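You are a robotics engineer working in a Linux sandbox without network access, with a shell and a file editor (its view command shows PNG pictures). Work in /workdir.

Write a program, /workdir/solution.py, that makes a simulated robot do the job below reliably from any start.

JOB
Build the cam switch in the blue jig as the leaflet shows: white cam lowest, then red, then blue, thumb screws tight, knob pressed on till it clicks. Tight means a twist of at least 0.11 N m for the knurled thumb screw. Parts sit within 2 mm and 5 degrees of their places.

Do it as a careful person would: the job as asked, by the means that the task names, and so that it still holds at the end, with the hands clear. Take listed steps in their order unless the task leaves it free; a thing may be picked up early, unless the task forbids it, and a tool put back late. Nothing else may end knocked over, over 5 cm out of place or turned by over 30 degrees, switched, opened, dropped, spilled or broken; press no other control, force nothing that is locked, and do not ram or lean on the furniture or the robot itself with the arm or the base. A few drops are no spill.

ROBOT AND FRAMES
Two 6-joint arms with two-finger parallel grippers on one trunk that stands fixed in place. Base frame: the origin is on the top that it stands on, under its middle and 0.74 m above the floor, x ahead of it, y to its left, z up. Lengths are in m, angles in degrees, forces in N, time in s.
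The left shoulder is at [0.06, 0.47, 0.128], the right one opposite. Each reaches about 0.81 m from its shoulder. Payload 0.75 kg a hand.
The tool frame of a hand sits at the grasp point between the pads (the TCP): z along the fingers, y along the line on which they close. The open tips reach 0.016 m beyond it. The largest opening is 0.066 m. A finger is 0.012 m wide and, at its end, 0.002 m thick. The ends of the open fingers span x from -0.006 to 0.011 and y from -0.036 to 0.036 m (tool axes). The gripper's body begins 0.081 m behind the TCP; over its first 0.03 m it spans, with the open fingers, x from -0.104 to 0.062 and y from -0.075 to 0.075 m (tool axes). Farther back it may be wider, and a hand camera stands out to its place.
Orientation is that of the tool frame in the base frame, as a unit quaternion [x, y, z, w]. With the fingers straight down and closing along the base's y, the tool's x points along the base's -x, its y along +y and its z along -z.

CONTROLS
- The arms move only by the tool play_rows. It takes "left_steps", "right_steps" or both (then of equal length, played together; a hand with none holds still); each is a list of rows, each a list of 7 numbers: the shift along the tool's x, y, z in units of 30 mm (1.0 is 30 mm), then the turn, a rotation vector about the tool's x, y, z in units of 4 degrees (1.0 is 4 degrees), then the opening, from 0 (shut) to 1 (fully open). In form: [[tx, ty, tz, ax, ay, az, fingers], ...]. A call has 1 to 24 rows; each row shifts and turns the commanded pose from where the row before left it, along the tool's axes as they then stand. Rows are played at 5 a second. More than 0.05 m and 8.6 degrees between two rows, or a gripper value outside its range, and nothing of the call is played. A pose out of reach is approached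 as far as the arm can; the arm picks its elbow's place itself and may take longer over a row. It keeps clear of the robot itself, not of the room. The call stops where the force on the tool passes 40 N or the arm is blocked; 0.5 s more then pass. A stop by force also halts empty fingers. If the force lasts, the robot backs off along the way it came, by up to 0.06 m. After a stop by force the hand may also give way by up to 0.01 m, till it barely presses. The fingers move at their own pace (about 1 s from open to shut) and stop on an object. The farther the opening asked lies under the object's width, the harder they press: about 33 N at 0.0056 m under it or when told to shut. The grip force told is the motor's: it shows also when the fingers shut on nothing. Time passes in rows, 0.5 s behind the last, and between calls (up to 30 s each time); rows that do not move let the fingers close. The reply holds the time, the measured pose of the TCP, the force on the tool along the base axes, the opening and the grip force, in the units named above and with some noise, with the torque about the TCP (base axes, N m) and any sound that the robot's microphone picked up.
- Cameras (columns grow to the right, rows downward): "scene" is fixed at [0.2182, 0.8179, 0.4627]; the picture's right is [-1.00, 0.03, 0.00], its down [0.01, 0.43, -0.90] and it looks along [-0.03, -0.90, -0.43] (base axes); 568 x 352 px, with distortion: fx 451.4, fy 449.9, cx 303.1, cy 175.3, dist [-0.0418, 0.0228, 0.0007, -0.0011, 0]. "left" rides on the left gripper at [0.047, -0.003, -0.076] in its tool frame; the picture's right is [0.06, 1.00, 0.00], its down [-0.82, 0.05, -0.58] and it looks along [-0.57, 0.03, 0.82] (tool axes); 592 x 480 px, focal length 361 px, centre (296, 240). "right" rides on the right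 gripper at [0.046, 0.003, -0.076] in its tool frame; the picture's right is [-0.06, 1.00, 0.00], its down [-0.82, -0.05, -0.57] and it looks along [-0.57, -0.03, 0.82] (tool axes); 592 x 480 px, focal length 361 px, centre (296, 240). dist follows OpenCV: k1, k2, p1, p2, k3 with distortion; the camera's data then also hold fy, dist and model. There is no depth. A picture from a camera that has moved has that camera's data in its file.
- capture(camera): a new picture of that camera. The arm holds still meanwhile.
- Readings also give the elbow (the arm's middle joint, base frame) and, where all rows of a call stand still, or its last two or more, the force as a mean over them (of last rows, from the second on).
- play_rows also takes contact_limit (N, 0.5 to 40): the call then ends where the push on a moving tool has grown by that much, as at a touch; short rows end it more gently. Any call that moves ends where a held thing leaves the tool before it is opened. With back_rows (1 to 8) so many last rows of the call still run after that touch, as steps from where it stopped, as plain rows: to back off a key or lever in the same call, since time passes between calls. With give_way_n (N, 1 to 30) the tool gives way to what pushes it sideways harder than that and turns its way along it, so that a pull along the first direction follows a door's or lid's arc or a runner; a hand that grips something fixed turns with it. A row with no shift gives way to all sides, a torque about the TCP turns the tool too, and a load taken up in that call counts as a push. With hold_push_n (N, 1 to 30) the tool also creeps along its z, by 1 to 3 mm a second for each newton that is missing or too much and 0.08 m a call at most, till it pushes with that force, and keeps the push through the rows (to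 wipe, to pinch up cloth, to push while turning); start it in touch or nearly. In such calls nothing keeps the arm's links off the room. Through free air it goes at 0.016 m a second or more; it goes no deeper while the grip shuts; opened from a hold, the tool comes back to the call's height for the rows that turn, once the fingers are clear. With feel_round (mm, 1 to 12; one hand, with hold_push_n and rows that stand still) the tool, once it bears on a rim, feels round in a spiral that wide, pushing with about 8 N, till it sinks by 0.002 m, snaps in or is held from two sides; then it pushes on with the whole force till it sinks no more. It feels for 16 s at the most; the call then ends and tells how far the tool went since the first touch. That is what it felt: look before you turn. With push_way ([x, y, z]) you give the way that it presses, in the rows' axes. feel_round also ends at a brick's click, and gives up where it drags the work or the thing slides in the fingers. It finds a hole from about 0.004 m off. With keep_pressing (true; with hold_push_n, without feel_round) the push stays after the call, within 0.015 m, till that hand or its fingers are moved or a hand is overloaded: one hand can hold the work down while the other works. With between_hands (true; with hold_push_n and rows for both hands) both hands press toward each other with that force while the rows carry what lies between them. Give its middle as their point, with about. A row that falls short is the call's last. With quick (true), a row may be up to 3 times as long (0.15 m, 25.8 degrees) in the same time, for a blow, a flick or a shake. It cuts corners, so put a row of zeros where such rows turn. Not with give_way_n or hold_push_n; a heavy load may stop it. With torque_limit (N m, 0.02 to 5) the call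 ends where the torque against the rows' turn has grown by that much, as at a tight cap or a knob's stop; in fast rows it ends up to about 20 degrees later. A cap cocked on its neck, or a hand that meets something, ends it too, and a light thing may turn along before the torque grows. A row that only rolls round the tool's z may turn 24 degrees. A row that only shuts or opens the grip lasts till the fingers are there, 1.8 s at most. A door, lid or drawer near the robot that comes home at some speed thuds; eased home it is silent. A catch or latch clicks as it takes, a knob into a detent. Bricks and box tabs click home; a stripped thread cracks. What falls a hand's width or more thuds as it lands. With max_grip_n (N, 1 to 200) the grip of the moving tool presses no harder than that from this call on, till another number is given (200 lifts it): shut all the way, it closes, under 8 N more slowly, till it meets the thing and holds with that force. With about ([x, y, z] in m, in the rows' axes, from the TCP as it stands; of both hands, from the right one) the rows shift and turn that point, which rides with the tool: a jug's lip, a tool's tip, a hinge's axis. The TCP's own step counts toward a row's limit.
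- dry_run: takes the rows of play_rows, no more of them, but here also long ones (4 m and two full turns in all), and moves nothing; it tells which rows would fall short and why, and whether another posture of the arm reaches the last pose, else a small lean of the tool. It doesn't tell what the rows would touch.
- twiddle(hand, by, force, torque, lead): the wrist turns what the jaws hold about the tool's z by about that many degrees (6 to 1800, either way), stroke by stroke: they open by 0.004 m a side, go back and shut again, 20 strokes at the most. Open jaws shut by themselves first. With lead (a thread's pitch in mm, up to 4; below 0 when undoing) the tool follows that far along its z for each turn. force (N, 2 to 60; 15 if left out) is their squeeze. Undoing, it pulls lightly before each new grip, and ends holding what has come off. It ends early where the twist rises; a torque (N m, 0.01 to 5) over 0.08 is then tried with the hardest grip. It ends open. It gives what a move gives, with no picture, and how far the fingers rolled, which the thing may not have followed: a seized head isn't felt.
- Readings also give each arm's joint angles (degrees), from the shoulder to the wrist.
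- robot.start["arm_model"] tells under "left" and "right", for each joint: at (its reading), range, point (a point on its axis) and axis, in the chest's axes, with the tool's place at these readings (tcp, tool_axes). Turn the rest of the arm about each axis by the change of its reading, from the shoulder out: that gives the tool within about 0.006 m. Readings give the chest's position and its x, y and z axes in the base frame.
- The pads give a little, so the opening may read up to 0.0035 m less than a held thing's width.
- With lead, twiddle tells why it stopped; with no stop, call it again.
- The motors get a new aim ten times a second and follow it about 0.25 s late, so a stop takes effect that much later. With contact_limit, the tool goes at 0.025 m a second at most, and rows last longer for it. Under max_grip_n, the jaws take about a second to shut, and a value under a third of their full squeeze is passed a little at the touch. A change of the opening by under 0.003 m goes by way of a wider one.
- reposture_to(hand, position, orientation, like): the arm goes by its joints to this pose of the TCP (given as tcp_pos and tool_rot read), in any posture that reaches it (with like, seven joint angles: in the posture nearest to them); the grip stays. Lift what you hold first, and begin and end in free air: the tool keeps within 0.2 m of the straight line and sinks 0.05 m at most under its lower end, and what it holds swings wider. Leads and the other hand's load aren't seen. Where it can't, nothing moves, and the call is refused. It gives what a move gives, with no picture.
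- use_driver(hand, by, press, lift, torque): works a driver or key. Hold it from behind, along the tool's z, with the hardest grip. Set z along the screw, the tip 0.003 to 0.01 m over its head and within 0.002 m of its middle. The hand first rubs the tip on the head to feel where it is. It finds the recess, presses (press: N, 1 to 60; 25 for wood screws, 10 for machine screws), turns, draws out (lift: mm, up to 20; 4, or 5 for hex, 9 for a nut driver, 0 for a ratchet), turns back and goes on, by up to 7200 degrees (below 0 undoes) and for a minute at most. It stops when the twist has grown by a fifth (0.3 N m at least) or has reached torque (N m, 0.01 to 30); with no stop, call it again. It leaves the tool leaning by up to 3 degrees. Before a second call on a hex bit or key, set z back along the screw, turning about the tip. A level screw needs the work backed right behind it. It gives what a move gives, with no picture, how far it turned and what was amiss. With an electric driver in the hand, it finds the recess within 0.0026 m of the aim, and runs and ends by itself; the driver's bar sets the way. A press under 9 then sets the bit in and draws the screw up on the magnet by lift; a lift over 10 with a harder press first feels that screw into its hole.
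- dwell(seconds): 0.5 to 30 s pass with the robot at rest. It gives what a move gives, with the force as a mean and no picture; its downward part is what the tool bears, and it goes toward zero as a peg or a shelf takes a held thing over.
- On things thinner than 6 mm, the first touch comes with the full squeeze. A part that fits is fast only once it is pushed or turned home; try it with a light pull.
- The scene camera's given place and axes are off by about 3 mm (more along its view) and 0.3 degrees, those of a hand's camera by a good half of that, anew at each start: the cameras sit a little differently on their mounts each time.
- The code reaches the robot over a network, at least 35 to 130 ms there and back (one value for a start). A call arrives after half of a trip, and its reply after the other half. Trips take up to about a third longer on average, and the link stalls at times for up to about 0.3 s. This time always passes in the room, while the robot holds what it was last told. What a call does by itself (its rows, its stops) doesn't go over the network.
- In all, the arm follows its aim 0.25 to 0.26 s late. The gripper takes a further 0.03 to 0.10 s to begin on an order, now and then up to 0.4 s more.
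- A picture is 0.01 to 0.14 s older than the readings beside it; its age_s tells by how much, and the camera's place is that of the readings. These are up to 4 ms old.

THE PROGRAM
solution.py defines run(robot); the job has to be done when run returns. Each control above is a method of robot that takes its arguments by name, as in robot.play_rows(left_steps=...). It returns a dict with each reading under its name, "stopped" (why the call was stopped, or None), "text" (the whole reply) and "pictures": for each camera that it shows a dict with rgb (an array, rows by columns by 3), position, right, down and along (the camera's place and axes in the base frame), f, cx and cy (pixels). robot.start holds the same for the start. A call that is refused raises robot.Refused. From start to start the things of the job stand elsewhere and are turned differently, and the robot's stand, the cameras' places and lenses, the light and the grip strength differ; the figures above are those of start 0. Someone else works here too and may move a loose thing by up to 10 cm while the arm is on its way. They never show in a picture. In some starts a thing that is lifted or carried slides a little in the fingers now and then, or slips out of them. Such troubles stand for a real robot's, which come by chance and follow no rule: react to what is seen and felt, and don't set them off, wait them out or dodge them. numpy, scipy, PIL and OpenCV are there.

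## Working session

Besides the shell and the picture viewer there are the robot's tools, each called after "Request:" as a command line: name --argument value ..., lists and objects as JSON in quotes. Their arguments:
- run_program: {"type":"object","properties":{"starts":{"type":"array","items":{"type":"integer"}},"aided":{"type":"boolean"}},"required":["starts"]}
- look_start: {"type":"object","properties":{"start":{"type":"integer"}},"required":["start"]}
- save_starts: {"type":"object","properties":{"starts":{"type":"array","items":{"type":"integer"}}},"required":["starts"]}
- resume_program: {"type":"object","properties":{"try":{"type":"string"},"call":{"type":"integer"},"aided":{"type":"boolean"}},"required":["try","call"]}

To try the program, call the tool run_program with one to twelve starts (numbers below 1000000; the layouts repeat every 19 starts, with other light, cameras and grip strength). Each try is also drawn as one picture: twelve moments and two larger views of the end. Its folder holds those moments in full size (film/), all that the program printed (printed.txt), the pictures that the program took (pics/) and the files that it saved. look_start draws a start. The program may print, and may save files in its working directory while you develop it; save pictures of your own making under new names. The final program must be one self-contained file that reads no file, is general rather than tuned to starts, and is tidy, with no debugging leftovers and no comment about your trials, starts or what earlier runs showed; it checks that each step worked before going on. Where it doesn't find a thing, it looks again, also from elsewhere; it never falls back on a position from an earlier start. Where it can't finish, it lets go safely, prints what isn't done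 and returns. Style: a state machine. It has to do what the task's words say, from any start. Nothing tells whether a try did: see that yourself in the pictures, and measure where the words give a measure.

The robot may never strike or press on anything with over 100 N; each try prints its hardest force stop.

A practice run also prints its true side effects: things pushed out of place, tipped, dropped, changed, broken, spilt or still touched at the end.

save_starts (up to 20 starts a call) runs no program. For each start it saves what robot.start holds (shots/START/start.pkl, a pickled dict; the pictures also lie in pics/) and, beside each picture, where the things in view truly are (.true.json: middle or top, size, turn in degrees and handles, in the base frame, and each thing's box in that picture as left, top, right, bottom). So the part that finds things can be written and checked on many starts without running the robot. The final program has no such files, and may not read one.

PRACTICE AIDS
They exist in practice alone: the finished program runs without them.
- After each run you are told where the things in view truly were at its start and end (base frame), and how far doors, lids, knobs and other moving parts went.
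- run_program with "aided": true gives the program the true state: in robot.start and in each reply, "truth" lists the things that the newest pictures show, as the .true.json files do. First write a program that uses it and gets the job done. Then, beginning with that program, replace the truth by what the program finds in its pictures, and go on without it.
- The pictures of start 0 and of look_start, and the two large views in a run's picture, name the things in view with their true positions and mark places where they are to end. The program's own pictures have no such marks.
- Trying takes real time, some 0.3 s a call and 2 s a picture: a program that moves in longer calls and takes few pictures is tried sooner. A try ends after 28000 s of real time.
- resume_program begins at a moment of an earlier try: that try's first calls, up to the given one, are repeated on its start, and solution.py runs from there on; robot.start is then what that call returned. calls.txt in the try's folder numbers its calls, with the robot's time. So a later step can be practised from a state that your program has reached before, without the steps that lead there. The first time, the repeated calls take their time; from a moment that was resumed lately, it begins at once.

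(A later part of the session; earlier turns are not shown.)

```bash
cd /workdir && sed -n 520,740p src/job.py
```

```text
        lowest = carry(inverse(self.held), [(-3, 0, TIP), (9, 0, TIP)])[:, 2].min()
        floor = {'bridge': step.mouth - lowest, 'screw': 9, 'knob': 5}.get(step.name, 0)
        arc = (arm.tool() @ self.held)[2, 3] - level - step.mouth + 3
        depths = np.linspace(step.mouth - 3, floor - 2.5, int((step.mouth - floor) / 5) + 2)
        self.link.sounds = ''
        for depth in np.r_[depths[:-1][:3], depths[4:-1:2], depths[-1]]:
            arm.sink(start, level + depth, self.held, arc)
            height = (arm.tool() @ self.held)[2, 3] - level
            if height > depth + 4.5 or not self.holding():
                break
        note('inserted', height, floor)  #dev
        if not self.holding():
            return self.mend
        if height < floor + 2.5:
            return self.press if step.name == 'knob' else self.release
        self.hitches += 1
        arm.move(raised(arm.tool(), step.mouth + 8 - height), 8)
        if self.hitches > 6 or not arm.poise(raised(self.seat, step.mouth - 1), self.held, 10):
            return self.mend
        if step.name == 'screw':
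            self.fit_held(arm.look(), SLID)
        return self.align

    def press(self):
        """Presses the knob on till it clicks."""
        arm = self.plan.arm
        for force in (22, 28, 30):
            if 'snap' not in self.link.sounds and 'click' not in self.link.sounds:
                arm.play([arm.aim] * 12, hold_push_n=force)
                arm.aim, arm.sure_of_aim = arm.told_tool(), False
                note('press', self.link.sounds, (arm.tool() @ self.held)[2, 3])  #dev
        return self.release

    def withdraw(self, opening):
        """Opens the fingers and takes the hand up to where it sees what it held."""
        arm = self.plan.arm
        if arm.sure_of_aim:
            arm.play(arm.aims([arm.command_for(arm.joints(), np.zeros(6))], 5))
        arm.set_grip(opening)
        self.held = None
        arm.move(raised(arm.tool(), 26), 8)
        arm.grip = FULL_OPENING
        for back in (40, 20, 0):
            path = arm.line(raised(arm.tool(), max(28, 18 - back * arm.tool()[2, 0])) @ pose((back, 0, 0)))
            if path and arm.allows(path):
                arm.follow(path, 15, 1)
                break

    def release(self):
        self.withdraw(self.plan.hold.width + (6 if self.step.name == 'screw' else 8))
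        return self.check

    def check(self):
        """Counts the part as built if a picture shows it in its seat; a screw stands proud till it is turned."""
        name, seat = self.step.name, self.plan.seat
        self.last_seen = (self.bench.jig @ seat)[:3, 3]
        if self.is_seated(name, seat, 9 * (name == 'screw')):
            self.bench.built.append((name, seat))
            self.attempts, self.failed = 0, []
            if name == 'screw':
                self.screws.append(Screw(levelled(seat, seat[2, 3])))
                self.turnings = list(TURNINGS[len(self.screws) - 1])
        return self.choose

    # -- states: tightening

    def reach_head(self):
        """Sets a hand's fingers, straight down, round the head of the screw that is to be turned."""
        seat, plans = self.screws[self.turnings[0].screw].seat, []
        for arm, heading in product(self.arms, np.radians(range(0, 360, 20))):
            hold = hanging((0, 0, 96 + TIP), heading)
            tool = self.bench.jig @ seat @ hold
            if all(arm.model.joints(raised(tool, by)) is not None for by in (0, 40)):
                cost = strain(arm, tool) - min(clearance(carry(tool, OPEN_HAND), BODY), 70) / 4 + 6 * (arm is not self.plan.arm)
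                plans.append(Plan(cost, arm, None, Hold(0, HEAD_WIDTH, HEAD_WIDTH, hold, hold, False), HEAD_OPENING + 1.5, seat))
        for self.plan in sorted(plans, key=lambda plan: plan.cost):
            arm, tool = self.plan.arm, self.bench.jig @ seat @ self.plan.hold.taking
            self.make_way(arm)
            if self.way(arm, raised(tool, 36), [tool]) is not None and self.travel(arm, raised(tool, 36)):
                break
        else:
            return self.give_up
        arm.grip = self.plan.opening
        arm.poise(tool, np.eye(4), 22)
        note_truth(self)  #dev
        view = arm.look()
        stack = self.bench.find_stack(view)
        tool = (view.camera() @ stack.place if stack.score > 0.42 else self.bench.jig) @ seat @ self.plan.hold.taking
        arm.settle(tool, over=15, within=0.7, turn=3, lean=1.2)
        start = arm.joints()
        for by in (10, 5, 1.5):
            arm.sink(start, tool[2, 3] + by, arc=25)
            if arm.tool()[2, 3] > tool[2, 3] + by + 4.5:
                return self.leave_head
        self.target = pose(tool[:3, 3], arm.tool()[:3, :3])
        self.centre, self.rolls = arm.command_for(arm.model.joints(self.target), np.zeros(6))[:5], arm.free_roll()
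        return self.run_down

    def take_head(self, angle):
        """Opens the fingers, rolls them back to an angle and shuts them on the head; tells whether they hold it."""
        arm = self.plan.arm
        arm.set_grip(HEAD_OPENING)
        off = (arm.tool() - self.target)[:3, 3]
        if not arm.sure_of_aim:
            arm.regain_aim()
        elif np.linalg.norm(off[:2]) > 1.8 or abs(off[2]) > 2.5:
            self.centre += np.clip(0.4 * (arm.model.joints(self.target) - arm.joints())[:5], -0.003, 0.003)
        arm.play(arm.aims([np.r_[self.centre, arm.joints()[5]]], 5))
        return arm.roll(angle, 23, torque_limit=0.3) and arm.set_grip(0) and self.holding()

    def stroke(self, length, pace, torque=0.3):
        """Takes the head and turns it by so many degrees at most; tells whether it resisted, or None if it was not held."""
        arm, screw = self.plan.arm, self.screws[self.turnings[0].screw]
        middle, half = np.mean(self.rolls), min(np.ptp(self.rolls), np.radians(length)) / 2
        if not self.take_head(middle - half):
            return None
        before = arm.joints()[5]
        arm.roll(middle + half, pace, torque_limit=torque)
        screw.turned += max(np.degrees(arm.joints()[5] - before), 20)
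        note('stroke', arm.reading('gripper_force'), torque, np.degrees(arm.joints()[5] - before), (arm.tool() - self.target)[:3, 3], arm.opening(), arm.reading('wrist_torque')[2], (self.link.reading['stopped'] or '')[30:55], self.turnings[0].screw, screw.turned)  #dev
        return 'torque' in (self.link.reading['stopped'] or '')

    def run_down(self):
        """Turns the screw in with long strokes till its head is just clear of the plate, which one tight screw would tip."""
        turning = self.turnings[0]
        screw = self.screws[turning.screw]
        while screw.turned < RUN_DOWN - 20:
            if self.stroke(RUN_DOWN - screw.turned, 18) is None:
                return self.leave_head
        if turning.tight:
            return self.tighten
        self.turnings.pop(0)
        self.attempts = 0
        return self.leave_head

    def tighten(self):
        """Turns the screw home in short strokes, till it is felt to resist and seen to be down."""
        screw = self.screws[self.turnings[0].screw]
        for _ in range(max(3, int((HOME - screw.turned) / 60))):
            if self.stroke(60, 10) is None:
                return self.leave_head
        felt = [self.stroke(55, 2.5, TIGHT) for _ in range(2)]
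        if not all(felt) and not (any(felt) and self.stroke(55, 2.5, TIGHT)):
            if screw.turned < 2 * HOME:
                return self.tighten
            print('A thumb screw was turned far enough to be tight, but was not felt to resist.')
        self.stroke(30, 8, 0.5)
        self.withdraw(HEAD_OPENING)
        if self.is_seated('screw', screw.seat, 0.7):
            self.turnings.pop(0)
            self.attempts = 0
        return self.choose

    def leave_head(self):
        self.withdraw(HEAD_OPENING)
        return self.choose

    # -- states: when something is amiss

    def mend(self):
        """After a hitch on the way: goes on if the part is still held well."""
        arm = self.plan.arm
        self.hitches += 1
        self.last_seen = (arm.tool() @ self.held)[:3, 3]
        arm.set_grip(0)
        if arm.opening() < 3:
            self.withdraw(self.plan.hold.width + 8)
            seat = self.plan.seat
            over_seat = seat is not None and math.dist(self.last_seen[:2], (self.bench.jig @ seat)[:2, 3]) < 20
            return self.check if over_seat else self.choose
        arm.move(raised(arm.tool(), 10), 8, 1)
        if self.hitches < (14 if self.step.name == 'screw' else 6) and self.holding() and not self.plan.hold.makeshift and self.fit_held(arm.look(), SLID):
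            return self.bring
        return self.set_down if self.hitches > 1 else self.mend

    def put_on_table(self):
        """Stands the held part on a free spot; tells whether it did."""
        arm = self.plan.arm
        for tool in self.free_places(arm):
            if self.way(arm, raised(tool, 30), [tool]) is not None and self.travel(arm, raised(tool, 30)):
                start = arm.joints()
                for by in (14, 7, 2, -2):
                    arm.sink(start, tool[2, 3] + by, arc=0)
                    if arm.tool()[2, 3] > tool[2, 3] + by + 3.5:
                        break
                self.last_seen = (tool @ self.held)[:3, 3]
                if tip_of(tool @ self.held) < 10:
                    self.bench.expect(self.step.name, levelled(tool @ self.held))
                self.withdraw(arm.opening() + 12)
                return True
        return False

    def set_down(self):
        """Puts the part down, to take it anew."""
        self.failed.append(self.target @ self.plan.hold.taking)
        return self.choose if self.put_on_table() else self.give_up

    def give_up(self):
        undone = ['tightening the screws'] * bool(self.turnings) + [step.name for step in STEPS[len(self.bench.built):]]
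        print('Not done:', ', '.join(undone))
        if self.held is not None and not self.put_on_table():
            self.withdraw(FULL_OPENING)
        return self.finish

    def finish(self):
        for arm in self.arms:
            self.park(arm)
        return None


def run(robot):
    Builder(robot).run()
```

```bash
cd /workdir && cat src/astray.py src/bench.py
```

```text
# ---------------------------------------------------------------- finding a part that has fallen

CORES = {'foot': 13, 'deck': 10, 'housing': 8, 'plate': 6, 'bridge': 7.5, 'white cam': 13, 'red cam': 13, 'blue cam': 13,
         'star wheel': 21, 'dial ring': 5.5, 'knob': 17, 'screw': 94}
TWO_TONE = ('bridge', 'star wheel')
ASKEW = np.array([10, 10, 10, 0.2, 0.2, 0.2])
BETWEEN_VIEWS = np.diag([0.7, 0.7, 0.7, 0.007, 0.007, 0.007]) ** 2


def undersides_of(name):
    """The directions, in a part's own frame, that point down in the ways that it can rest on the table."""
    shape, downs = SHAPES[name], []
    middle, planes = shape.filling.mean(0), ConvexHull(shape.corners).equations
    heights = -(planes[:, :3] @ middle + planes[:, 3])
    for k in np.argsort(heights):
        down = planes[k, :3]
        stable = (planes[:, :3] @ (middle + heights[k] * down) + planes[:, 3]).max() < 0.3
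        if stable and all(max(down @ other, down * (-1, -1, 1) @ other) < 0.8 for other in downs):
            downs.append(down)
    return downs


def lying(name, rotation):
    """The pose of a part that lies so on the table, with its core over the origin."""
    return SHAPES[name].grounded(pose(rotation=rotation) @ pose(-CORES[name] * Z))


@lru_cache(maxsize=None)
def rests_of(name):
    """Poses in which a part may have come to lie: on any of its sides, or leaning on something."""
    step = 4 if name == 'screw' else 10 if name in LARGE else 15
    downs = undersides_of(name)[:1 if name == 'screw' else None]
    turns = [rotation_of(Z * heading) @ rotation_of(turn_between(down, -Z)) for down in downs
             for heading in np.radians(np.arange(0, 360 if abs(down[2]) < 0.9 else KINDS[name].period, step))]
    for tip, ways in [] if name == 'screw' else [(13, 6), (27, 10)] if name in LARGE else [(25, 6)]:
        turns += [rotation_of(np.radians(tip) * np.array([np.cos(way), np.sin(way), 0])) @ rotation_of(Z * heading)
                  for way in np.arange(ways) * 2 * np.pi / ways for heading in np.radians(np.arange(0, KINDS[name].period, step))]
    return [lying(name, turn) for turn in turns]


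def coats_of(name):
    """The convex pieces of a part, each as its corners and its colour."""
    pieces = [block.rings.reshape(-1, 3) for block in SHAPES[name].blocks]
    if name == 'bridge':
        return [(pieces[0], 'dark'), (pieces[0] * (0.8, 0.95, 0.15) + 11.5 * Z, 'shiny')]
    return [(piece, 'pale' if name == 'star wheel' and k else KINDS[name].colour) for k, piece in enumerate(pieces)]


def colour_match(view, name, place, radius=0):
    """For each shift across the picture, how well a part's colours fill its outline and end there, from 0 to 1."""
    coats = sorted(((carry(place, piece), colour) for piece, colour in coats_of(name)), key=lambda coat: -np.linalg.norm(coat[0].mean(0)))
    outlines = [np.clip(np.round(view.project(piece)), -MARGIN, view.size + MARGIN).astype(np.int32) for piece, _ in coats]
    low, high = np.vstack(outlines).min(0) - 6, np.vstack(outlines).max(0) + 7
    colours, painted = sorted({colour for _, colour in coats}), np.zeros((high - low)[::-1], np.uint8)
    for outline, (_, colour) in zip(outlines, coats):
        cv2.fillConvexPoly(painted, cv2.convexHull(outline - low), 1 + colours.index(colour))
    grown, match = cv2.dilate(np.float32(painted > 0), np.ones((11, 11))), 0
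    for k, colour in enumerate(colours):
        seen = cv2.warpAffine(np.uint8(view.colours[colour] & view.free), np.c_[np.eye(2), radius - low], (high - low + 2 * radius).tolist())
        inside, near = (cv2.matchTemplate(np.float32(seen), np.float32(mask), cv2.TM_CCORR) for mask in (painted == k + 1, grown))
        slight = 0.02 * (painted > 0).sum() + 1
        match += (2 * inside + 0.45 * slight) / ((painted == k + 1).sum() + near + slight) / len(colours)
    return match


def fit_astray(view, name, place, spread, scene, start=None):
    members, guess = [(SHAPES[name], np.eye(4))], view.place(place)
    blockers = [(SHAPES[other], view.place(there)) for other, there in scene if math.dist(there[:2, 3], place[:2, 3]) < 110]
    start = slide(view, members, guess, 12, blockers, colour_match(view, name, guess, 12))[1] if start is None else start
    fit = fit_edges(view, members, guess, spread, blockers, (6, 4), start)
    return fit_edges(view, members, guess, spread, blockers, (4, 3, 2), fit.place)


def lying_still(place):
    """How surely a pose is known when the part rests on the table: it can only slide and turn there."""
    axes = np.kron(np.eye(2), place[:3, :3])
    return axes.T @ np.diag(1 / np.square([10, 10, 1, 0.03, 0.03, 0.2])) @ axes


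def worth(view, name, fit, scene):
    """How surely a fit is a fallen part: it has the edges and the colours, and is in nothing else."""
    place = view.camera() @ fit.place
    body = carry(place, SHAPES[name].filling[::7])
    inside = sum(SHAPES[other].contains(carry(inverse(there), body)).mean() for other, there in scene
                 if math.dist(there[:2, 3], place[:2, 3]) < 130)
    colours = colour_match(view, name, fit.place).item() ** 2
    if fit.score * colours < (0.17 if body[:, 2].min() < 5 else 0.25) or inside > 0.25 or (body[:, 2] < -2).mean() > 0.2:
        return 0.0
    return max(0.0, fit.score - 0.25) * colours * fit.count ** 0.7


def guesses_at(view, name, spot, radius, scene):
    """The likeliest poses, each with its worth, of a part that lies within a radius of a spot."""
    members, camera, found = [(SHAPES[name], np.eye(4))], view.camera(), []
    reach = min(int(radius * view.focal / view.place(spot)[2, 3]) + 2, MARGIN)
    rests = [view.place(spot @ place) for place in rests_of(name)] if view.faces(spot) else []
    tries = [(*slide(view, members, rest, reach, (), 2 * colour_match(view, name, rest, reach)), rest) for rest in rests]
    for _, start, rest in sorted(tries, key=lambda tried: -tried[0])[:10]:
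        place = pose((camera @ start)[:3, 3], (camera @ rest)[:3, :3])
        if spot[2, 3] or name in LARGE:
            fit = fit_astray(view, name, place, ASKEW, scene, start)
        else:
            fit = fit_astray(view, name, SHAPES[name].grounded(place), lying_still(place), scene, start)
        found.append((worth(view, name, fit, scene), camera @ fit.place))
    return sorted((entry for entry in found if entry[0]), key=lambda entry: -entry[0])


def fallen_in(view, name, scene, supports, ground):
    """The spots, on the table or on one of the supports, where a view seems to show a part; the likeliest first."""
    kind, found = KINDS[name], []
    taken = np.any([view.silhouette(SHAPES[other], view.place(there), 2) for other, there in scene], 0)
    seeds = [pose((*seed, 0)) for seed in seeds_of(view, kind, taken) if ground.intrusion(np.r_[seed, 0][None]) < 15]
    for spot, radius in [(seed, 0.8 * kind.radius) for seed in seeds[:5]] + supports:
        found += [(value, pose((*carry(place, CORES[name] * Z)[:2], spot[2, 3])))
                  for value, place in guesses_at(view, name, spot, radius, scene)[:1]]
    return [spot for _, spot in sorted(found, key=lambda entry: -entry[0])]


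def agreed(views, name, spot, scene):
    """The pose of a part near a spot that two views both bear out, or None."""
    found = [(0.0, None)]
    for first, second in (views, views[::-1]):
        for _, place in guesses_at(first, name, spot, 18, scene)[:6]:
            spread, values = lying_still(place) if carry(place, SHAPES[name].corners)[:, 2].min() < 2 else ASKEW, []
            for view in (first, second, first, second):
                fit = fit_astray(view, name, place, spread, scene)
                place, spread = view.camera() @ fit.place, np.linalg.inv(4 * np.linalg.inv(fit.information) + BETWEEN_VIEWS)
                values.append(worth(view, name, fit, scene))
            if max(colour_match(view, name, view.place(place)).item() for view in views) > (0.57 if name in TWO_TONE else 0.74):
                found.append((values[-1] * values[-2], place))
    value, place = max(found, key=lambda entry: entry[0])
    note('agreed', name, value ** 0.5, place)  #dev
    return place

# ---------------------------------------------------------------- what is known of the workbench

Step = namedtuple('Step', 'name seat mouth')
STEPS = [Step('foot', (0, 0, 16), 6)]
for base, cam_name in ((34, 'white cam'), (52, 'red cam'), (70, 'blue cam')):
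    STEPS += [Step('deck', (0, 0, base), 10.3), Step('bridge', (21, 0, base + 3.2), 14.8),
              Step('bridge', (-21, 0, base + 3.2), 14.8), Step(cam_name, (0, 0, base + 3), 15)]
STEPS += [Step('housing', (0, 0, 88), 10.3), Step('star wheel', (0, 0, 91), 11), Step('plate', (0, 0, 102), 28.3),
          Step('screw', (21, 21, 25), 86), Step('screw', (-21, -21, 25), 86),
          Step('dial ring', (0, 0, 111), 19.3), Step('knob', (0, 0, 120.2), 10)]
HALF_TURN = upright((0, 0, 0), np.pi)


class Thing:
    """A loose part: its pose, and how much the pictures speak for each name. One astray lies toppled or askew."""

    def __init__(self, name, place, astray=False):
        self.name, self.pose, self.astray, self.votes, self.misses = name, place, astray, {}, 0

    @property
    def in_holder(self):
        return self.name == 'screw' and not self.astray

    @property
    def on_table(self):
        return self.name != 'screw' and not self.astray

    def vote(self, name, place, weight):
        self.votes[name] = self.votes.get(name, 0) + weight
        self.name = max(self.votes, key=self.votes.get)
        if name == self.name:
            self.pose, self.misses = place, 0

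    def ousts(self, other, other_shown):
        """Two things cannot lie in one place: of one name the one seen last counts, else the one seen best."""
        room = sum(SHAPES[thing.name].high[:2].min() for thing in (self, other)) - 4
        if other is self or not (self.on_table and other.on_table) or math.dist(self.pose[:2, 3], other.pose[:2, 3]) > room:
            return False
        return not other_shown if other.name == self.name else self.votes[self.name] > other.votes[other.name]


def key_evidence(view, name, place):
    """How much better the cut corner shows where this pose has it than at the other end."""
    members, sides = [(SHAPES[name], np.eye(4))], []
    for turned in (place, place @ HALF_TURN):
        points, tangents, _ = visible_edges(view, members, turned)
        apart = cKDTree(SHAPES[name].points).query(points * (-1, -1, 1))[0] > 1.2
        if apart.any():
            offsets, strengths = view.crossings(*edge_normals(view, turned, points[apart], tangents[apart]), 3)
            sides.append(((np.minimum(1, strengths / 5) * np.exp(-0.5 * (offsets / 1.2) ** 2)).max(1) - 0.5).sum())
        else:
            sides.append(0.0)
    note('keyed', name, np.array(sides) / 100)  #dev
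    return sides[0] - sides[1]


def keyed(view, name, fit):
    """Turns a fit by half a turn if its cut corner shows at the other end."""
    if key_evidence(view, name, fit.place) >= 0:
        return fit
    return fit_edges(view, [(SHAPES[name], np.eye(4))], fit.place @ HALF_TURN, LOOSE, (), (3, 2))


class Bench:
    """The jig with what is built in it, and the loose parts round it."""

    def __init__(self, models):
        self.calibration, self.ground = Calibration(models), Ground()
        self.things, self.built = [], []

    @property
    def jig(self):
        return self.calibration.jig

    def members(self):
        return [(SHAPES['jig'], np.eye(4))] + [(SHAPES[name], place) for name, place in self.built]

    def wanted(self, name):
        return sum(step.name == name for step in STEPS[len(self.built):])

    def named(self, name):
        """The likeliest things of a name, no more than are still loose."""
        found = [thing for thing in self.things if thing.name == name and thing.misses < 2]
        return sorted(found, key=lambda thing: (not thing.astray, -thing.votes[name]))[:self.wanted(name) or 1]

    def lacks(self, name):
        return len(self.named(name)) < self.wanted(name)

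    def expect(self, name, place, astray=False):
        """Notes a thing that should be at a place."""
        self.things.append(Thing(name, place, astray))
        self.things[-1].vote(name, place, 1)

    def note_fallen(self, name, place):
        """Notes a part that lies astray, and forgets whatever it had been taken for."""
        likely = [there for _, there in self.scene()]
        self.things = [thing for thing in self.things
                       if math.dist(thing.pose[:2, 3], place[:2, 3]) > 25 or any(thing.pose is there for there in likely)]
        self.expect(name, place, True)

    def stack(self):
        return [] if self.jig is None else [('jig', self.jig)] + [(name, self.jig @ place) for name, place in self.built]

    def scene(self, without=None):
        """The names and poses of all that is known, but for things that are one too many of their name."""
        names = [name for name in KINDS if name == 'holder' or self.wanted(name)]
        return self.stack() + [(name, thing.pose) for name in names for thing in self.named(name) if thing is not without]

    def obstacles(self, without=None, near=None):
        placed = [(thing.name, thing.pose) for thing in self.things if thing is not without] + self.stack()
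        return [obstacle for name, place in placed if near is None or math.dist(place[:2, 3], near[:2, 3]) < 220
                for obstacle in obstacles_of(name, place, without is not None and without.astray)]

    def supports(self, point):
        """The tops, each with its radius, of the things that a part falling near a point may have landed on."""
        stack = self.stack()
        layers = [entry for entry in stack if entry[0] in LARGE]
        loose = [entry for entry in self.scene()[len(stack):] if entry[0] != 'screw']
        return [(pose((*place[:2, 3], place[2, 3] + KINDS[name].height + 4)), SHAPES[name].high[0] + 5)
                for name, place in layers[:1] + layers[1:][-1:] + loose
                if math.dist(place[:2, 3], point[:2]) < SHAPES[name].high[0] + 65]

    def find_jig(self, views):
        """Finds the jig in any of these views, and lets those that agree with the best one teach the arms."""
        found = [(merit, view, keyed(view, 'jig', fit)) for view in views
                 for _, fit, merit in search(view, ['jig'], LOOSE, np.zeros_like(view.free))]
        for _, view, fit in sorted(found, key=lambda entry: -entry[0]):
            off = np.zeros(6) if self.jig is None else gap(self.jig, view.camera() @ fit.place)
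            if np.linalg.norm(off[:3]) < 50 and np.linalg.norm(off[3:]) < 0.25:
                self.calibration.learn(view, fit, True)
        self.calibration.solve(4)

    def find_empty_jig(self, view):
        """Looks for the jig where it should be, allowing for an arm that is not yet known well."""
        guesses = [view.place(self.jig @ upright((0, 0, 0), turn)) for turn in np.radians([0, 3, -3, 6, -6])]
        fit = best_fit(view, 'jig', guesses, 35, LOOSE)
        note_fit(view, 'stack', self.members(), fit, (), gap(guesses[0], fit.place))  #dev
        if fit.score < 0.72 or fit.count < 700:
            return False
        self.calibration.learn(view, fit, True)
        self.calibration.solve(4)
        return True

    def find_stack(self, view, blockers=()):
        """The fit of the jig and the parts in it; a good one also teaches the arm."""
        members, guess, spread = self.members(), view.place(self.jig), np.array([3, 3, 2, 0.012, 0.012, 0.02])
        fit = fit_edges(view, members, guess, spread, blockers, (5, 3, 2))
        for radius in (5, 20):
            start = slide(view, members, guess, int(radius * view.focal / np.linalg.norm(guess[:3, 3])), blockers)[1]
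            other = fit_edges(view, members, guess, spread * (1 if radius == 5 else 3), blockers, (6, 3, 2), start)
            fit = other if other.score > fit.score + 0.004 * radius and other.count > 10 * radius else fit
            if fit.score > 0.55:
                break
        note_fit(view, 'stack', members, fit, blockers, gap(guess, fit.place))  #dev
        if fit.score > 0.5 and fit.count > 120:
            self.calibration.learn(view, fit, True)
            self.calibration.solve(1)
        return fit

    def find_top(self, view, stack, blockers):
        """The jig's pose as the front plate has it: the layers under it have some play."""
        members = self.members()
        top = [(SHAPES[name], place) for name, place in self.built if name in ('star wheel', 'plate', 'dial ring')]
        blockers = list(blockers) + [(shape, stack.place @ place) for shape, place in members if shape is SHAPES['screw']]
        fit = best_of(fit_edges(view, top, stack.place, np.array([1.5, 1.5, 0.3, 0.002, 0.002, 0.04]), blockers, (6, 3, 2),
                                stack.place @ upright((0, 0, 0), turn)) for turn in (0, 0.04, -0.04))
        note_fit(view, 'top', top, fit, blockers, gap(stack.place, fit.place))  #dev
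        return fit if fit.score > 0.5 and fit.count > 60 else stack

    def take_in(self, view, spread=LYING):
        """Brings the list of loose things up to date with a view; returns those it showed, with their fits."""
        blockers = [(shape, view.place(self.jig @ place)) for shape, place in self.members()]
        blockers += [(SHAPES[thing.name], view.place(thing.pose)) for thing in self.things if not thing.on_table]
        taken = np.zeros_like(view.free)
        for shape, place in blockers:
            taken |= view.silhouette(shape, place, 3)
        known = [(thing.name, thing.pose) for thing in self.things if thing.on_table]
        found = search(view, [name for name in LARGE if name != 'jig'], spread, taken, blockers, known)
        for name, fit, _ in found:
            self.calibration.learn(view, fit)
        self.calibration.solve(1)
        blockers += [(SHAPES[name], fit.place) for name, fit, _ in found]
        found += search(view, SMALL, LYING, taken, blockers, known)
        shown = {}
        for name, fit, merit in found:
            fit = keyed(view, name, fit) if name == 'foot' else fit
            note_fit(view, name, [(SHAPES[name], np.eye(4))], fit, blockers[:0], merit)  #dev
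            place = view.camera() @ fit.place
            near = [thing for thing in self.things if thing.on_table and thing not in shown
                    and np.linalg.norm((thing.pose - place)[:2, 3]) < 16]
            if not near:
                self.things.append(Thing(name, place))
            thing = near[0] if near else self.things[-1]
            thing.vote(name, levelled(place), merit)
            if thing.name == name:
                shown[thing] = fit
        self.things = [thing for thing in self.things if (thing in shown or not self.is_gone(view, thing))
                       and not any(other.ousts(thing, thing in shown) for other in self.things if other in shown or thing in shown)]
        for thing in self.things:
            if thing.in_holder:
                thing.pose = min(self.holes(), key=lambda hole: math.dist(hole[:3, 3], thing.pose[:3, 3]), default=thing.pose)
        self.ground.add(view, taken)
        return shown

    @staticmethod
    def is_gone(view, thing):
        """Whether a view shows bare table where a thing was."""
        place = view.place(thing.pose)
        body = view.silhouette(SHAPES[thing.name], place, 3)
        if thing.in_holder or body.sum() < 150 or not view.shows(view.project(carry(place, SHAPES[thing.name].points))).all():
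            return False
        return view.colours['table'][body].mean() > 0.93

    def holes(self):
        """Where the screws stand in the holder, which is bolted down."""
        return [holder.pose @ pose((24 * side, 0, 3)) for holder, side in product(self.named('holder'), SIDES)]

    def add_screws(self, view=None):
        """Notes a screw in each hole of the holder; given a view, only where that shows one."""
        for hole in self.holes():
            self.things = [thing for thing in self.things if not (thing.in_holder and thing.misses > 1)]
            known = any(thing.in_holder and math.dist(thing.pose[:3, 3], hole[:3, 3]) < 15 for thing in self.things)
            if not known and (view is None or view.faces(hole @ pose(94 * Z)) and self.find_screw(view, hole).score > 0.6):
                self.expect('screw', hole)

    def find_screw(self, view, hole):
        """The fit of a screw that stands, perhaps leaning, in a hole of the holder."""
        holder = self.named('holder')[0]
        stand = best_fit(view, 'holder', [view.place(holder.pose)], 8, LYING)
        guess = (stand.place if stand.score > 0.5 else view.place(holder.pose)) @ inverse(holder.pose) @ hole
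        fit = best_fit(view, 'screw head', [guess], 8, np.array([3, 3, 0.3, 1e-3, 1e-3, 1e-3]))
        note_fit(view, 'screw', [(SHAPES['screw head'], np.eye(4))], fit, (), gap(guess, fit.place))  #dev
        lean = np.cross(Z, gap(guess, fit.place)[:3]) / 73
        fit.place = fit.place @ pose((0, 0, 94), rotation_of(lean)) @ pose((0, 0, -94))
        return fit
```

```bash
cd /workdir && cat src/room.py; cat src/devtools.py
```

```text
# ---------------------------------------------------------------- room for the hand

Grip = namedtuple('Grip', 'heading width tips leeway skew cost')
Hold = namedtuple('Hold', 'cost width span taking keeping makeshift')
TANG = [Grip(0, 7, 16.5, 4, 13, 0), Grip(90, 12, 16.5, 3, 0, 6)]
GRIPS = {
    'foot': [Grip(0, 58, 9, 10, 0, 0), Grip(90, 58, 9.5, 10, 0, 4)],
    'deck': [Grip(0, 58, 6, 10, 0, 0), Grip(90, 58, 6, 10, 0, 4)],
    'housing': [Grip(0, 58, 4, 10, 0, 0), Grip(90, 58, 4, 10, 0, 4)],
    'plate': [Grip(0, 58, 2.5, 10, 0, 0), Grip(90, 58, 2.5, 10, 0, 4)],
    'bridge': [Grip(0, 24, 6, 3.5, 0, 0), Grip(90, 10, 6, 9, 28, 4)],
    'white cam': TANG, 'red cam': TANG, 'blue cam': TANG,
    'star wheel': [Grip(0, 7, 31, 4, 13, 0), Grip(90, 12, 31, 3, 0, 6)],
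    'dial ring': [Grip(heading, 41, 2.5, 0, 0, 0) for heading in range(0, 180, 15)],
    'knob': [Grip(90, 12.4, 14.5, 9, 25, 0), Grip(0, 40, 14.5, 0, 0, 8)],
    'screw': [Grip(heading, 15.6, 90, 0, 0, 0) for heading in range(0, 180, 30)],
}
ROUND = ('white cam', 'red cam', 'blue cam', 'star wheel', 'dial ring', 'screw')
PAD_MIDDLE = 3.0


@lru_cache(maxsize=64)
def hand_points(opening):
    """Points on the outside of the fingers, the gripper's body and its cameras, in the tool's frame."""
    points, levels = [], (-60, -35, TIP)
    for z in np.linspace(TIP, -76, 20):
        x0, x1, y0, y1 = (np.interp(z, levels, ends) for ends in ((-30, -20, -3), (28, 20, 9), (4, 4, 0), (24, 22, 2)))
        points += [(x, s * (opening / 2 + y), z) for x in np.linspace(x0, x1, 4) for y in (y0, y1) for s in SIDES]
    for x0, x1, half, z in ((-25, 24, 76, -81), (30, 62, 10, -75), (-109, -60, 22, -93), (-109, -60, 22, -137)):
        points += [(x, y, z) for x in np.linspace(x0, x1, 6) for y in np.linspace(-half, half, half // 5 + 1)]
    return np.array(points)


def holding_at(point, heading, tilt, lean=0):
    """The tool's pose with the ends of its pads at a point."""
    tool = nudged(hanging(point, np.radians(heading)), [0, 0, 0, np.radians(lean), 0, 0])
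    return nudged(tool, [0, 0, 0, 0, np.radians(tilt), 0]) @ pose((-PAD_MIDDLE, 0, 4 - TIP))


def pad_point(grip, heading, offset, tilt):
    """Where the pads' ends are when the fingertips reach down as far as the grip asks."""
    height = grip.tips + 4 * np.cos(np.radians(tilt)) + max(0.0, 6 * abs(np.sin(np.radians(tilt))) - 1.2)
    return carry(upright((0, 0, 0), np.radians(heading)), (-offset, 0, height))


def span_of(name, tool):
    """How wide a part is between the fingers."""
    x, y, z = carry(inverse(tool), SHAPES[name].points).T
    return 2 * np.abs(y[(z < TIP + 1) & (np.abs(x - PAD_MIDDLE) < 7 + 0.3 * (TIP - z))]).max(initial=0)


@lru_cache(maxsize=None)
def holds_for(name):
    """Ways to hold a part. A skew one squares it as the fingers shut; a makeshift one only serves to move it."""
    holds = []
    for grip, flip in product(GRIPS[name], (0, 180)):
        heading, offsets = grip.heading + flip, sorted({0, grip.leeway, -grip.leeway})
        ways = [(offset, 0, 8 * bool(offset)) for offset in offsets]
        ways += [(0, side * grip.skew * share, 8 + 10 * share) for side in SIDES for share in (0.5, 1) if grip.skew * share > 10]
        for (offset, skew, cost), tilt in product(ways, (0, 8, -8, 15, -15, 30, -30, -45)[:7 if name in LARGE else 8]):
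            point = pad_point(grip, heading, offset, tilt)
            holds.append(Hold(grip.cost + cost + abs(tilt) / 2, grip.width, grip.width + abs(skew) / 5,
                              holding_at(point, heading + skew, tilt), holding_at(point, heading, tilt), False))
        if grip.width < 30 and name != 'screw':
            skews = np.linspace(-1, 1, 5) * (grip.skew + 15)
            for offset, skew, tilt, lean in product(offsets, skews, range(-42, 31, 7), (0, 8, -8, 15, -15)):
                tool = holding_at(pad_point(grip, heading, offset, tilt), heading + skew, tilt, lean)
                cost = 40 + 2 * bool(offset) + 4 * abs(skew) / skews[-1] + abs(tilt) / 10 + abs(lean) / 4
                holds.append(Hold(cost, grip.width, span_of(name, tool), tool, tool, True))
    return holds


def over_table(tool, opening):
    """The hand's room over the table; its far parts need more, since the wrist may be some degrees off."""
    points = hand_points(round(opening))
    return (carry(tool, points)[:, 2] - 0.12 * np.hypot(points[:, 0] - PAD_MIDDLE, points[:, 2] - TIP)).min()


def resting(name, tool, lay):
    """How a part held by this tool is set down: as nearly upright as the hand's room allows, else as it lay."""
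    back = turn_between(tool[:3, 2], -Z)
    places = (lying(name, rotation_of(share * back)) for share in np.linspace(0, 1, 61))
    place = next((place for place in places if over_table(place @ tool, 40) > 0), None)
    hopeless = place is None or name == 'screw' and tip_of(lay) > 10 or tip_of(place) > max(33, tip_of(lay) - 60)
    return lying(name, lay[:3, :3]) if hopeless else place


def rescue_holds(name, place):
    """Ways to take a part that lies toppled or askew. Only a screw goes straight to its seat: it cannot be stood up."""
    shape, axis, holds = SHAPES[name], place[:3, 2], []
    place = max(place, shape.grounded(place), key=lambda lifted: lifted[2, 3])
    headings = np.radians(range(0, 180, 30 if name in ROUND else 90))
    closings = [(0, place[:3, :3] @ (np.cos(heading), np.sin(heading), 0)) for heading in headings if name != 'screw']
    closings += [(0 if name in ROUND else 10, unit(np.cross(Z, axis)))] * (tip_of(place) > 10)
    closings += [(15, unit(axis * (1, 1, 0)))] * (50 < tip_of(place) < 130)
    skews = (0,) if name in LARGE else (0, 15, -15)
    for (cost, closing), flip, skew, tilt in product(closings, SIDES, skews, (0, 15, -15, 25, 35, -30, -42, -48)):
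        lean, point = -math.degrees(math.asin(flip * closing[2])), carry(place, CORES[name] * Z)
        reach = 4 * np.cos(np.radians(tilt)) + 6 * abs(np.sin(np.radians(tilt)))
        point[2] = max(point[2], carry(place, shape.corners)[:, 2].min() + reach + 1.5)
        pick = holding_at(point, math.degrees(math.atan2(-flip * closing[0], flip * closing[1])) + skew, tilt, lean)
        tool = inverse(place) @ pick
        span = 2 * np.abs(carry(inverse(tool), shape.corners)[:, 1]).max()
        if abs(lean) > 22 or span > 62 or over_table(pick, min(span + 12, FULL_OPENING)) < 0:
            continue
        cost += abs(skew) / 2 + abs(lean) / 2 + abs(tilt) / 10 - 100
        if name == 'screw' and not skew and tilt < 0 and tool[2, 2] < -0.68:
            holds.append(Hold(cost, GRIPS[name][0].width, span, tool, tool, False))
        else:
            cost += 8 * (tilt < -20) + 20 * (name == 'screw') + tip_of(resting(name, tool, place)) / 2
            holds.append(Hold(cost, span, span, tool, tool, True))
    return holds


class Obstacle:
    """An upright box, with rounded corners, from the table up."""

    def __init__(self, place, half, top, corner=0.0):
        self.back, self.half, self.top, self.corner = inverse(levelled(place)), np.array(half), top, corner

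    def beside(self, points):
        out = np.abs(carry(self.back, points)[..., :2]) - self.half + self.corner
        return np.linalg.norm(np.maximum(out, 0), axis=-1) + np.minimum(out.max(-1), 0) - self.corner

    def distance(self, points):
        side, over = self.beside(points), points[..., 2] - self.top
        return (np.hypot(np.maximum(side, 0), np.maximum(over, 0)) + np.minimum(np.maximum(side, over), 0)).min(-1)

    def rise(self, points, margin):
        """How far the points must be raised to pass over it."""
        return float(np.max(self.top + margin - points[self.beside(points) < margin, 2], initial=-1e3))


class Pole:
    """The mast's pole, which leans back."""
    FOOT, AXIS, RADIUS = np.array([32.5, 0, 0]), unit(np.array([-0.35, 0, 1])), 19

    def distance(self, points):
        return np.linalg.norm(np.cross(points - self.FOOT, self.AXIS), axis=-1).min(-1) - self.RADIUS


def obstacles_of(name, place, closely=False):
    """The room that a thing takes, roughly or block by block."""
    shape = SHAPES[name]
    if closely or tip_of(place) > 10:
        blocks = [carry(place, block.rings.reshape(-1, 3)) for block in shape.blocks]
        boxes = [cv2.minAreaRect(points[:, :2].astype(np.float32)) for points in blocks]
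        return [Obstacle(upright((*middle, 0), np.radians(turn)), np.array(size) / 2, points[:, 2].max(), 2)
                for points, (middle, size, turn) in zip(blocks, boxes)]
    if name == 'holder':
        return [Obstacle(place, shape.high[:2], 2.5, 3), Obstacle(place, (40.1, 17.9), 45, 4)]
    if name == 'screw':
        return [Obstacle(place @ pose((0, 0, 94)), (8, 8), place[2, 3] + 102, 8)]
    if name in ROUND:
        radius = shape.high[:2].max()
        return [Obstacle(place, (radius, radius), place[2, 3] + shape.high[2], radius)]
    return [Obstacle(place, shape.high[:2], place[2, 3] + shape.high[2], 5 if name == 'jig' else 2)]


class Ground:
    """Where the pictures showed bare table; whatever covers the rest, such as the leaflet, is given room."""
    CELL, CORNER = 5.0, np.array([-350.0, -700.0])

    def __init__(self):
        self.grid = np.stack(np.meshgrid(np.arange(200), np.arange(280)), -1) * self.CELL + self.CORNER
        self.green, self.covered = np.zeros((2, 280, 200), bool)
        self.depth = np.zeros((280, 200), np.float32)

    def add(self, view, taken):
        seen = carry(inverse(view.camera()), np.dstack([self.grid, np.zeros((280, 200))]))
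        pixels = view.project(seen)
        shown = view.shows(pixels) & (seen[..., 2] > 20)
        table, known = (view.sample(mask.astype(np.uint8), pixels) > 0 for mask in (view.colours['table'], taken))
        self.green |= shown & table
        self.covered |= shown & ~table & ~known
        strange = cv2.morphologyEx((self.covered & ~self.green).astype(np.uint8), cv2.MORPH_OPEN, np.ones((15, 15)))
        self.depth = cv2.distanceTransform(cv2.dilate(strange, np.ones((5, 5))), cv2.DIST_L2, 3) * self.CELL

    def is_bare(self, point):
        column, row = np.round((point[:2] - self.CORNER) / self.CELL).astype(int)
        return self.green[row - 8:row + 9, column - 8:column + 9].mean() > 0.95

    def intrusion(self, points):
        """How far points reach over covered table, allowing for a stand that leans back."""
        cells = np.clip(np.round((points[..., :2] - self.CORNER) / self.CELL).astype(int), 0, (199, 279))
        return (self.depth[cells[..., 1], cells[..., 0]] - 0.25 * points[..., 2]).max(-1, initial=0)


BODY = [Pole()] + [Obstacle(pose((x, y, 0)), (radius, radius), top, radius) for x, y, radius, top in (
    (0, 0, 52, 52), (0, 0, 31, 98), (60, 470, 70, 200), (60, -470, 70, 200))]
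TABLE = Obstacle(np.eye(4), (2000, 2000), 0)
OPEN_HAND = hand_points(FULL_OPENING)


def clearance(points, obstacles):
    return np.min([obstacle.distance(points) for obstacle in obstacles], 0, initial=999)


def detour(poses, ground, margin):
    """The poses shifted sideways, so that on the way the hand keeps off the robot's body and the covered table."""
    way = (poses[-1] - poses[0])[:3, 3] * (1, 1, 0)
    offsets = np.arange(-9, 10)
    shifts = np.outer(12 * offsets, np.cross(Z, unit(way)) if np.linalg.norm(way) > 30 else X)
    hands = np.array([carry(place, OPEN_HAND[::3]) for place in poses[1:]])[:, None] + shifts[:, None]
    costs = np.maximum(0, margin - clearance(hands, BODY)) + 2 * ground.intrusion(hands) + 0.1 * np.abs(offsets)
    total, sources = np.where(offsets == 0, 0, np.inf), []
    for row in costs:
        options = total + 3 * (offsets[:, None] - offsets) ** 2
        sources.append(options.argmin(1))
        total = options.min(1) + row
    chosen = [len(offsets) // 2]
    for source in sources[::-1]:
        chosen.insert(0, source[chosen[0]])
    return [pose(shifts[k]) @ place for k, place in zip(chosen, poses)]


def routes(arm, goal, points, obstacles, ground):
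    """Ever wider ways, as joint angles, that take the hand round the mast and over the obstacles to a pose."""
    start, first, last = arm.tool(), arm.joints(), arm.model.joints(goal)
    if last is None:
        return
    way = (goal - start)[:3, 3]
    shares = np.linspace(0, 1, int(max(np.linalg.norm(way) / 23, abs(last[5] - first[5]) / 0.13)) + 3)
    turns = [arm.model.tool(first + (last - first) * share)[:3, :3] for share in shares]
    spokes = [complex(*(end[:2, 3] - arm.model.shoulder[:2])) for end in (start, goal)]
    swing = (abs(spokes[0]) + (abs(spokes[1]) - abs(spokes[0])) * shares) * np.exp(
        1j * (np.angle(spokes[0]) + np.angle(spokes[1] / spokes[0]) * shares))
    track = np.c_[swing.real, swing.imag, start[2, 3] + way[2] * shares] + arm.model.shoulder * (1, 1, 0)
    for margin in (22, 45, 80):
        poses = detour([pose(point, turn) for point, turn in zip(track, turns)], ground, margin)
        heights = np.array([place[2, 3] + max(obstacle.rise(carry(place, points), 16) for obstacle in obstacles + [TABLE])
                            for place in poses])
        heights = np.maximum(heights, min(start[2, 3], goal[2, 3]))
        heights[[0, -1]] = np.maximum(heights[[0, -1]], (start[2, 3], goal[2, 3]))
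        apart = np.linalg.norm([[(a - b)[:2, 3] for a in poses] for b in poses], axis=2)
        heights = (heights - 0.8 * np.maximum(apart - 30, 0)).max(1)
        for place, height in zip(poses, heights):
            place[2, 3] = height
        corner = poses[:1] * 2 * int(heights[0] > start[2, 3] + 8)
        path = [arm.model.joints(place) for place in corner + poses[1:] + poses[-1:] * int(heights[-1] > goal[2, 3] + 8)]
        yield [joints for joints in path if joints is not None] + [last]

import pickle, time, traceback, sys
NOTES=[]; VIEWS=[]; STATE=['',0]; CALLS=[]; SAVED=None
def note(*a): NOTES.append((STATE[0],STATE[1],len(CALLS),*a))
def note_view(arm,view):
    view.number=len(CALLS); note('view',arm.hand,view.joints,view.mount,arm.opening(),arm.model.errors.copy(),view.focal)
def note_fit(view,what,members,fit,blockers,extra):
    nm={id(s):n for n,s in SHAPES.items()}
    note('fit',what,view.number,[(nm.get(id(s)),p) for s,p in members],fit.place,fit.score,fit.count,[(nm.get(id(s)),p) for s,p in blockers],extra)
def note_state(b,state):
    STATE[:]=state.__name__,len(b.bench.built); note('state',b.link.reading['time'],time.process_time())
    if state.__name__ in ('choose','give_up','finish'):
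        note('map',b.bench.jig,[(t.name,t.pose,dict(t.votes)) for t in b.bench.things],list(b.bench.built),[(a.model.errors.copy(),a.lags.copy(),a.mount) for a in b.arms],b.bench.ground.depth.astype(np.float16) if not b.bench.built else None)
    if state.__name__=='choose' and not b.attempts and not b.turnings:
        ms=[a.model for a in b.arms]; g=b.bench.ground
        note('saved',dict(sight=[(ms.index(s[0]),*s[1:]) for s in b.bench.calibration.sightings],jig=b.bench.jig,things=[(t.name,t.pose,dict(t.votes)) for t in b.bench.things],built=list(b.bench.built),
            arms=[(a.model.errors.copy(),a.lags.copy(),a.mount,a.aim,a.sure_of_aim,a.grip) for a in b.arms],ground=(np.packbits(g.green),np.packbits(g.covered))))
def restore(robot,S):
    Arm.measure_mount=lambda s,p:None; pics=robot.start.get('pictures') or {}
    if pics: robot.start['pictures']={h:list(pics.values())[0] for h in ('left','right')}
    b=Builder(robot); B=b.bench; B.calibration.jig=S['jig']; B.built=S['built']
    B.calibration.sightings=[(b.arms[s[0]].model,*s[1:]) for s in S['sight']]
    for n,p,v in S['things']: t=Thing(n,p); t.votes=v; B.things.append(t)
    for a,s in zip(b.arms,S['arms']): a.model.errors,a.lags,a.mount,a.aim,a.sure_of_aim,a.grip=s
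    B.ground.green,B.ground.covered=[np.unpackbits(x).reshape(280,200)>0 for x in S['ground']]
    b.screws=[Screw(p) for n,p in B.built if n=='screw']
    for s in b.screws: s.turned=RUN_DOWN
    b.survey=b.choose; b.run()
def note_plan(b):
    p=b.plan; note('plan',p.cost,p.arm.hand,p.thing.name,p.thing.pose,p.hold.taking,p.hold.width,p.opening,p.seat,p.hold.cost)
class Recorder:
    def __init__(s,robot): s.robot=robot; s.start=robot.start; s.Refused=robot.Refused
    def __getattr__(s,name):
        def call(**k):
            CALLS.append([name,k,None]); r=getattr(s.robot,name)(**k); CALLS[-1][2]={a:b for a,b in r.items() if a not in ('pictures',) and (a!='text' or name not in ('play_rows','capture'))}; return r
        return call
_run=run
def run(robot):
    try: restore(Recorder(robot),SAVED) if SAVED else _run(Recorder(robot))
    except Exception: print(traceback.format_exc()[-350:]); note('error',traceback.format_exc())
    pickle.dump((NOTES,CALLS),open('notes.pkl','wb')); print(STATE)
def note_truth(b):
    if 'truth' in b.link.reading and len(b.screws)==1:
        b.link.call('capture',camera='scene'); note('extra')
        b.link.call('capture',camera=[a for a in b.arms if a is not b.plan.arm][0].hand); note('extra')
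def dev_end(b):
    B=b.bench; out=[]
    for k,s in list(enumerate(STEPS))[len(B.built):]:
        B.built=[(x.name,upright(x.seat)) for x in STEPS[:k]]; c=len(CALLS); t=time.process_time()
        p=b.first_feasible(b.plans(B.named(s.name)))
        if p is None: out.append(f'{s.name}:NONE{[t_.pose[:2,3].round().tolist() for t_ in B.named(s.name)]}/{len(CALLS)-c}')
        else:
            note('feas',k,p.cost,p.arm.hand,p.thing.pose,tuple(p.hold),len(CALLS)-c,time.process_time()-t); B.things.remove(p.thing)
            if p.cost>90 or len(CALLS)-c>30: out.append(f'{s.name}{p.thing.pose[:2,3].round().tolist()}:{p.cost:.0f}/{len(CALLS)-c}')
    print(*out); B.built=[]
    return None
```

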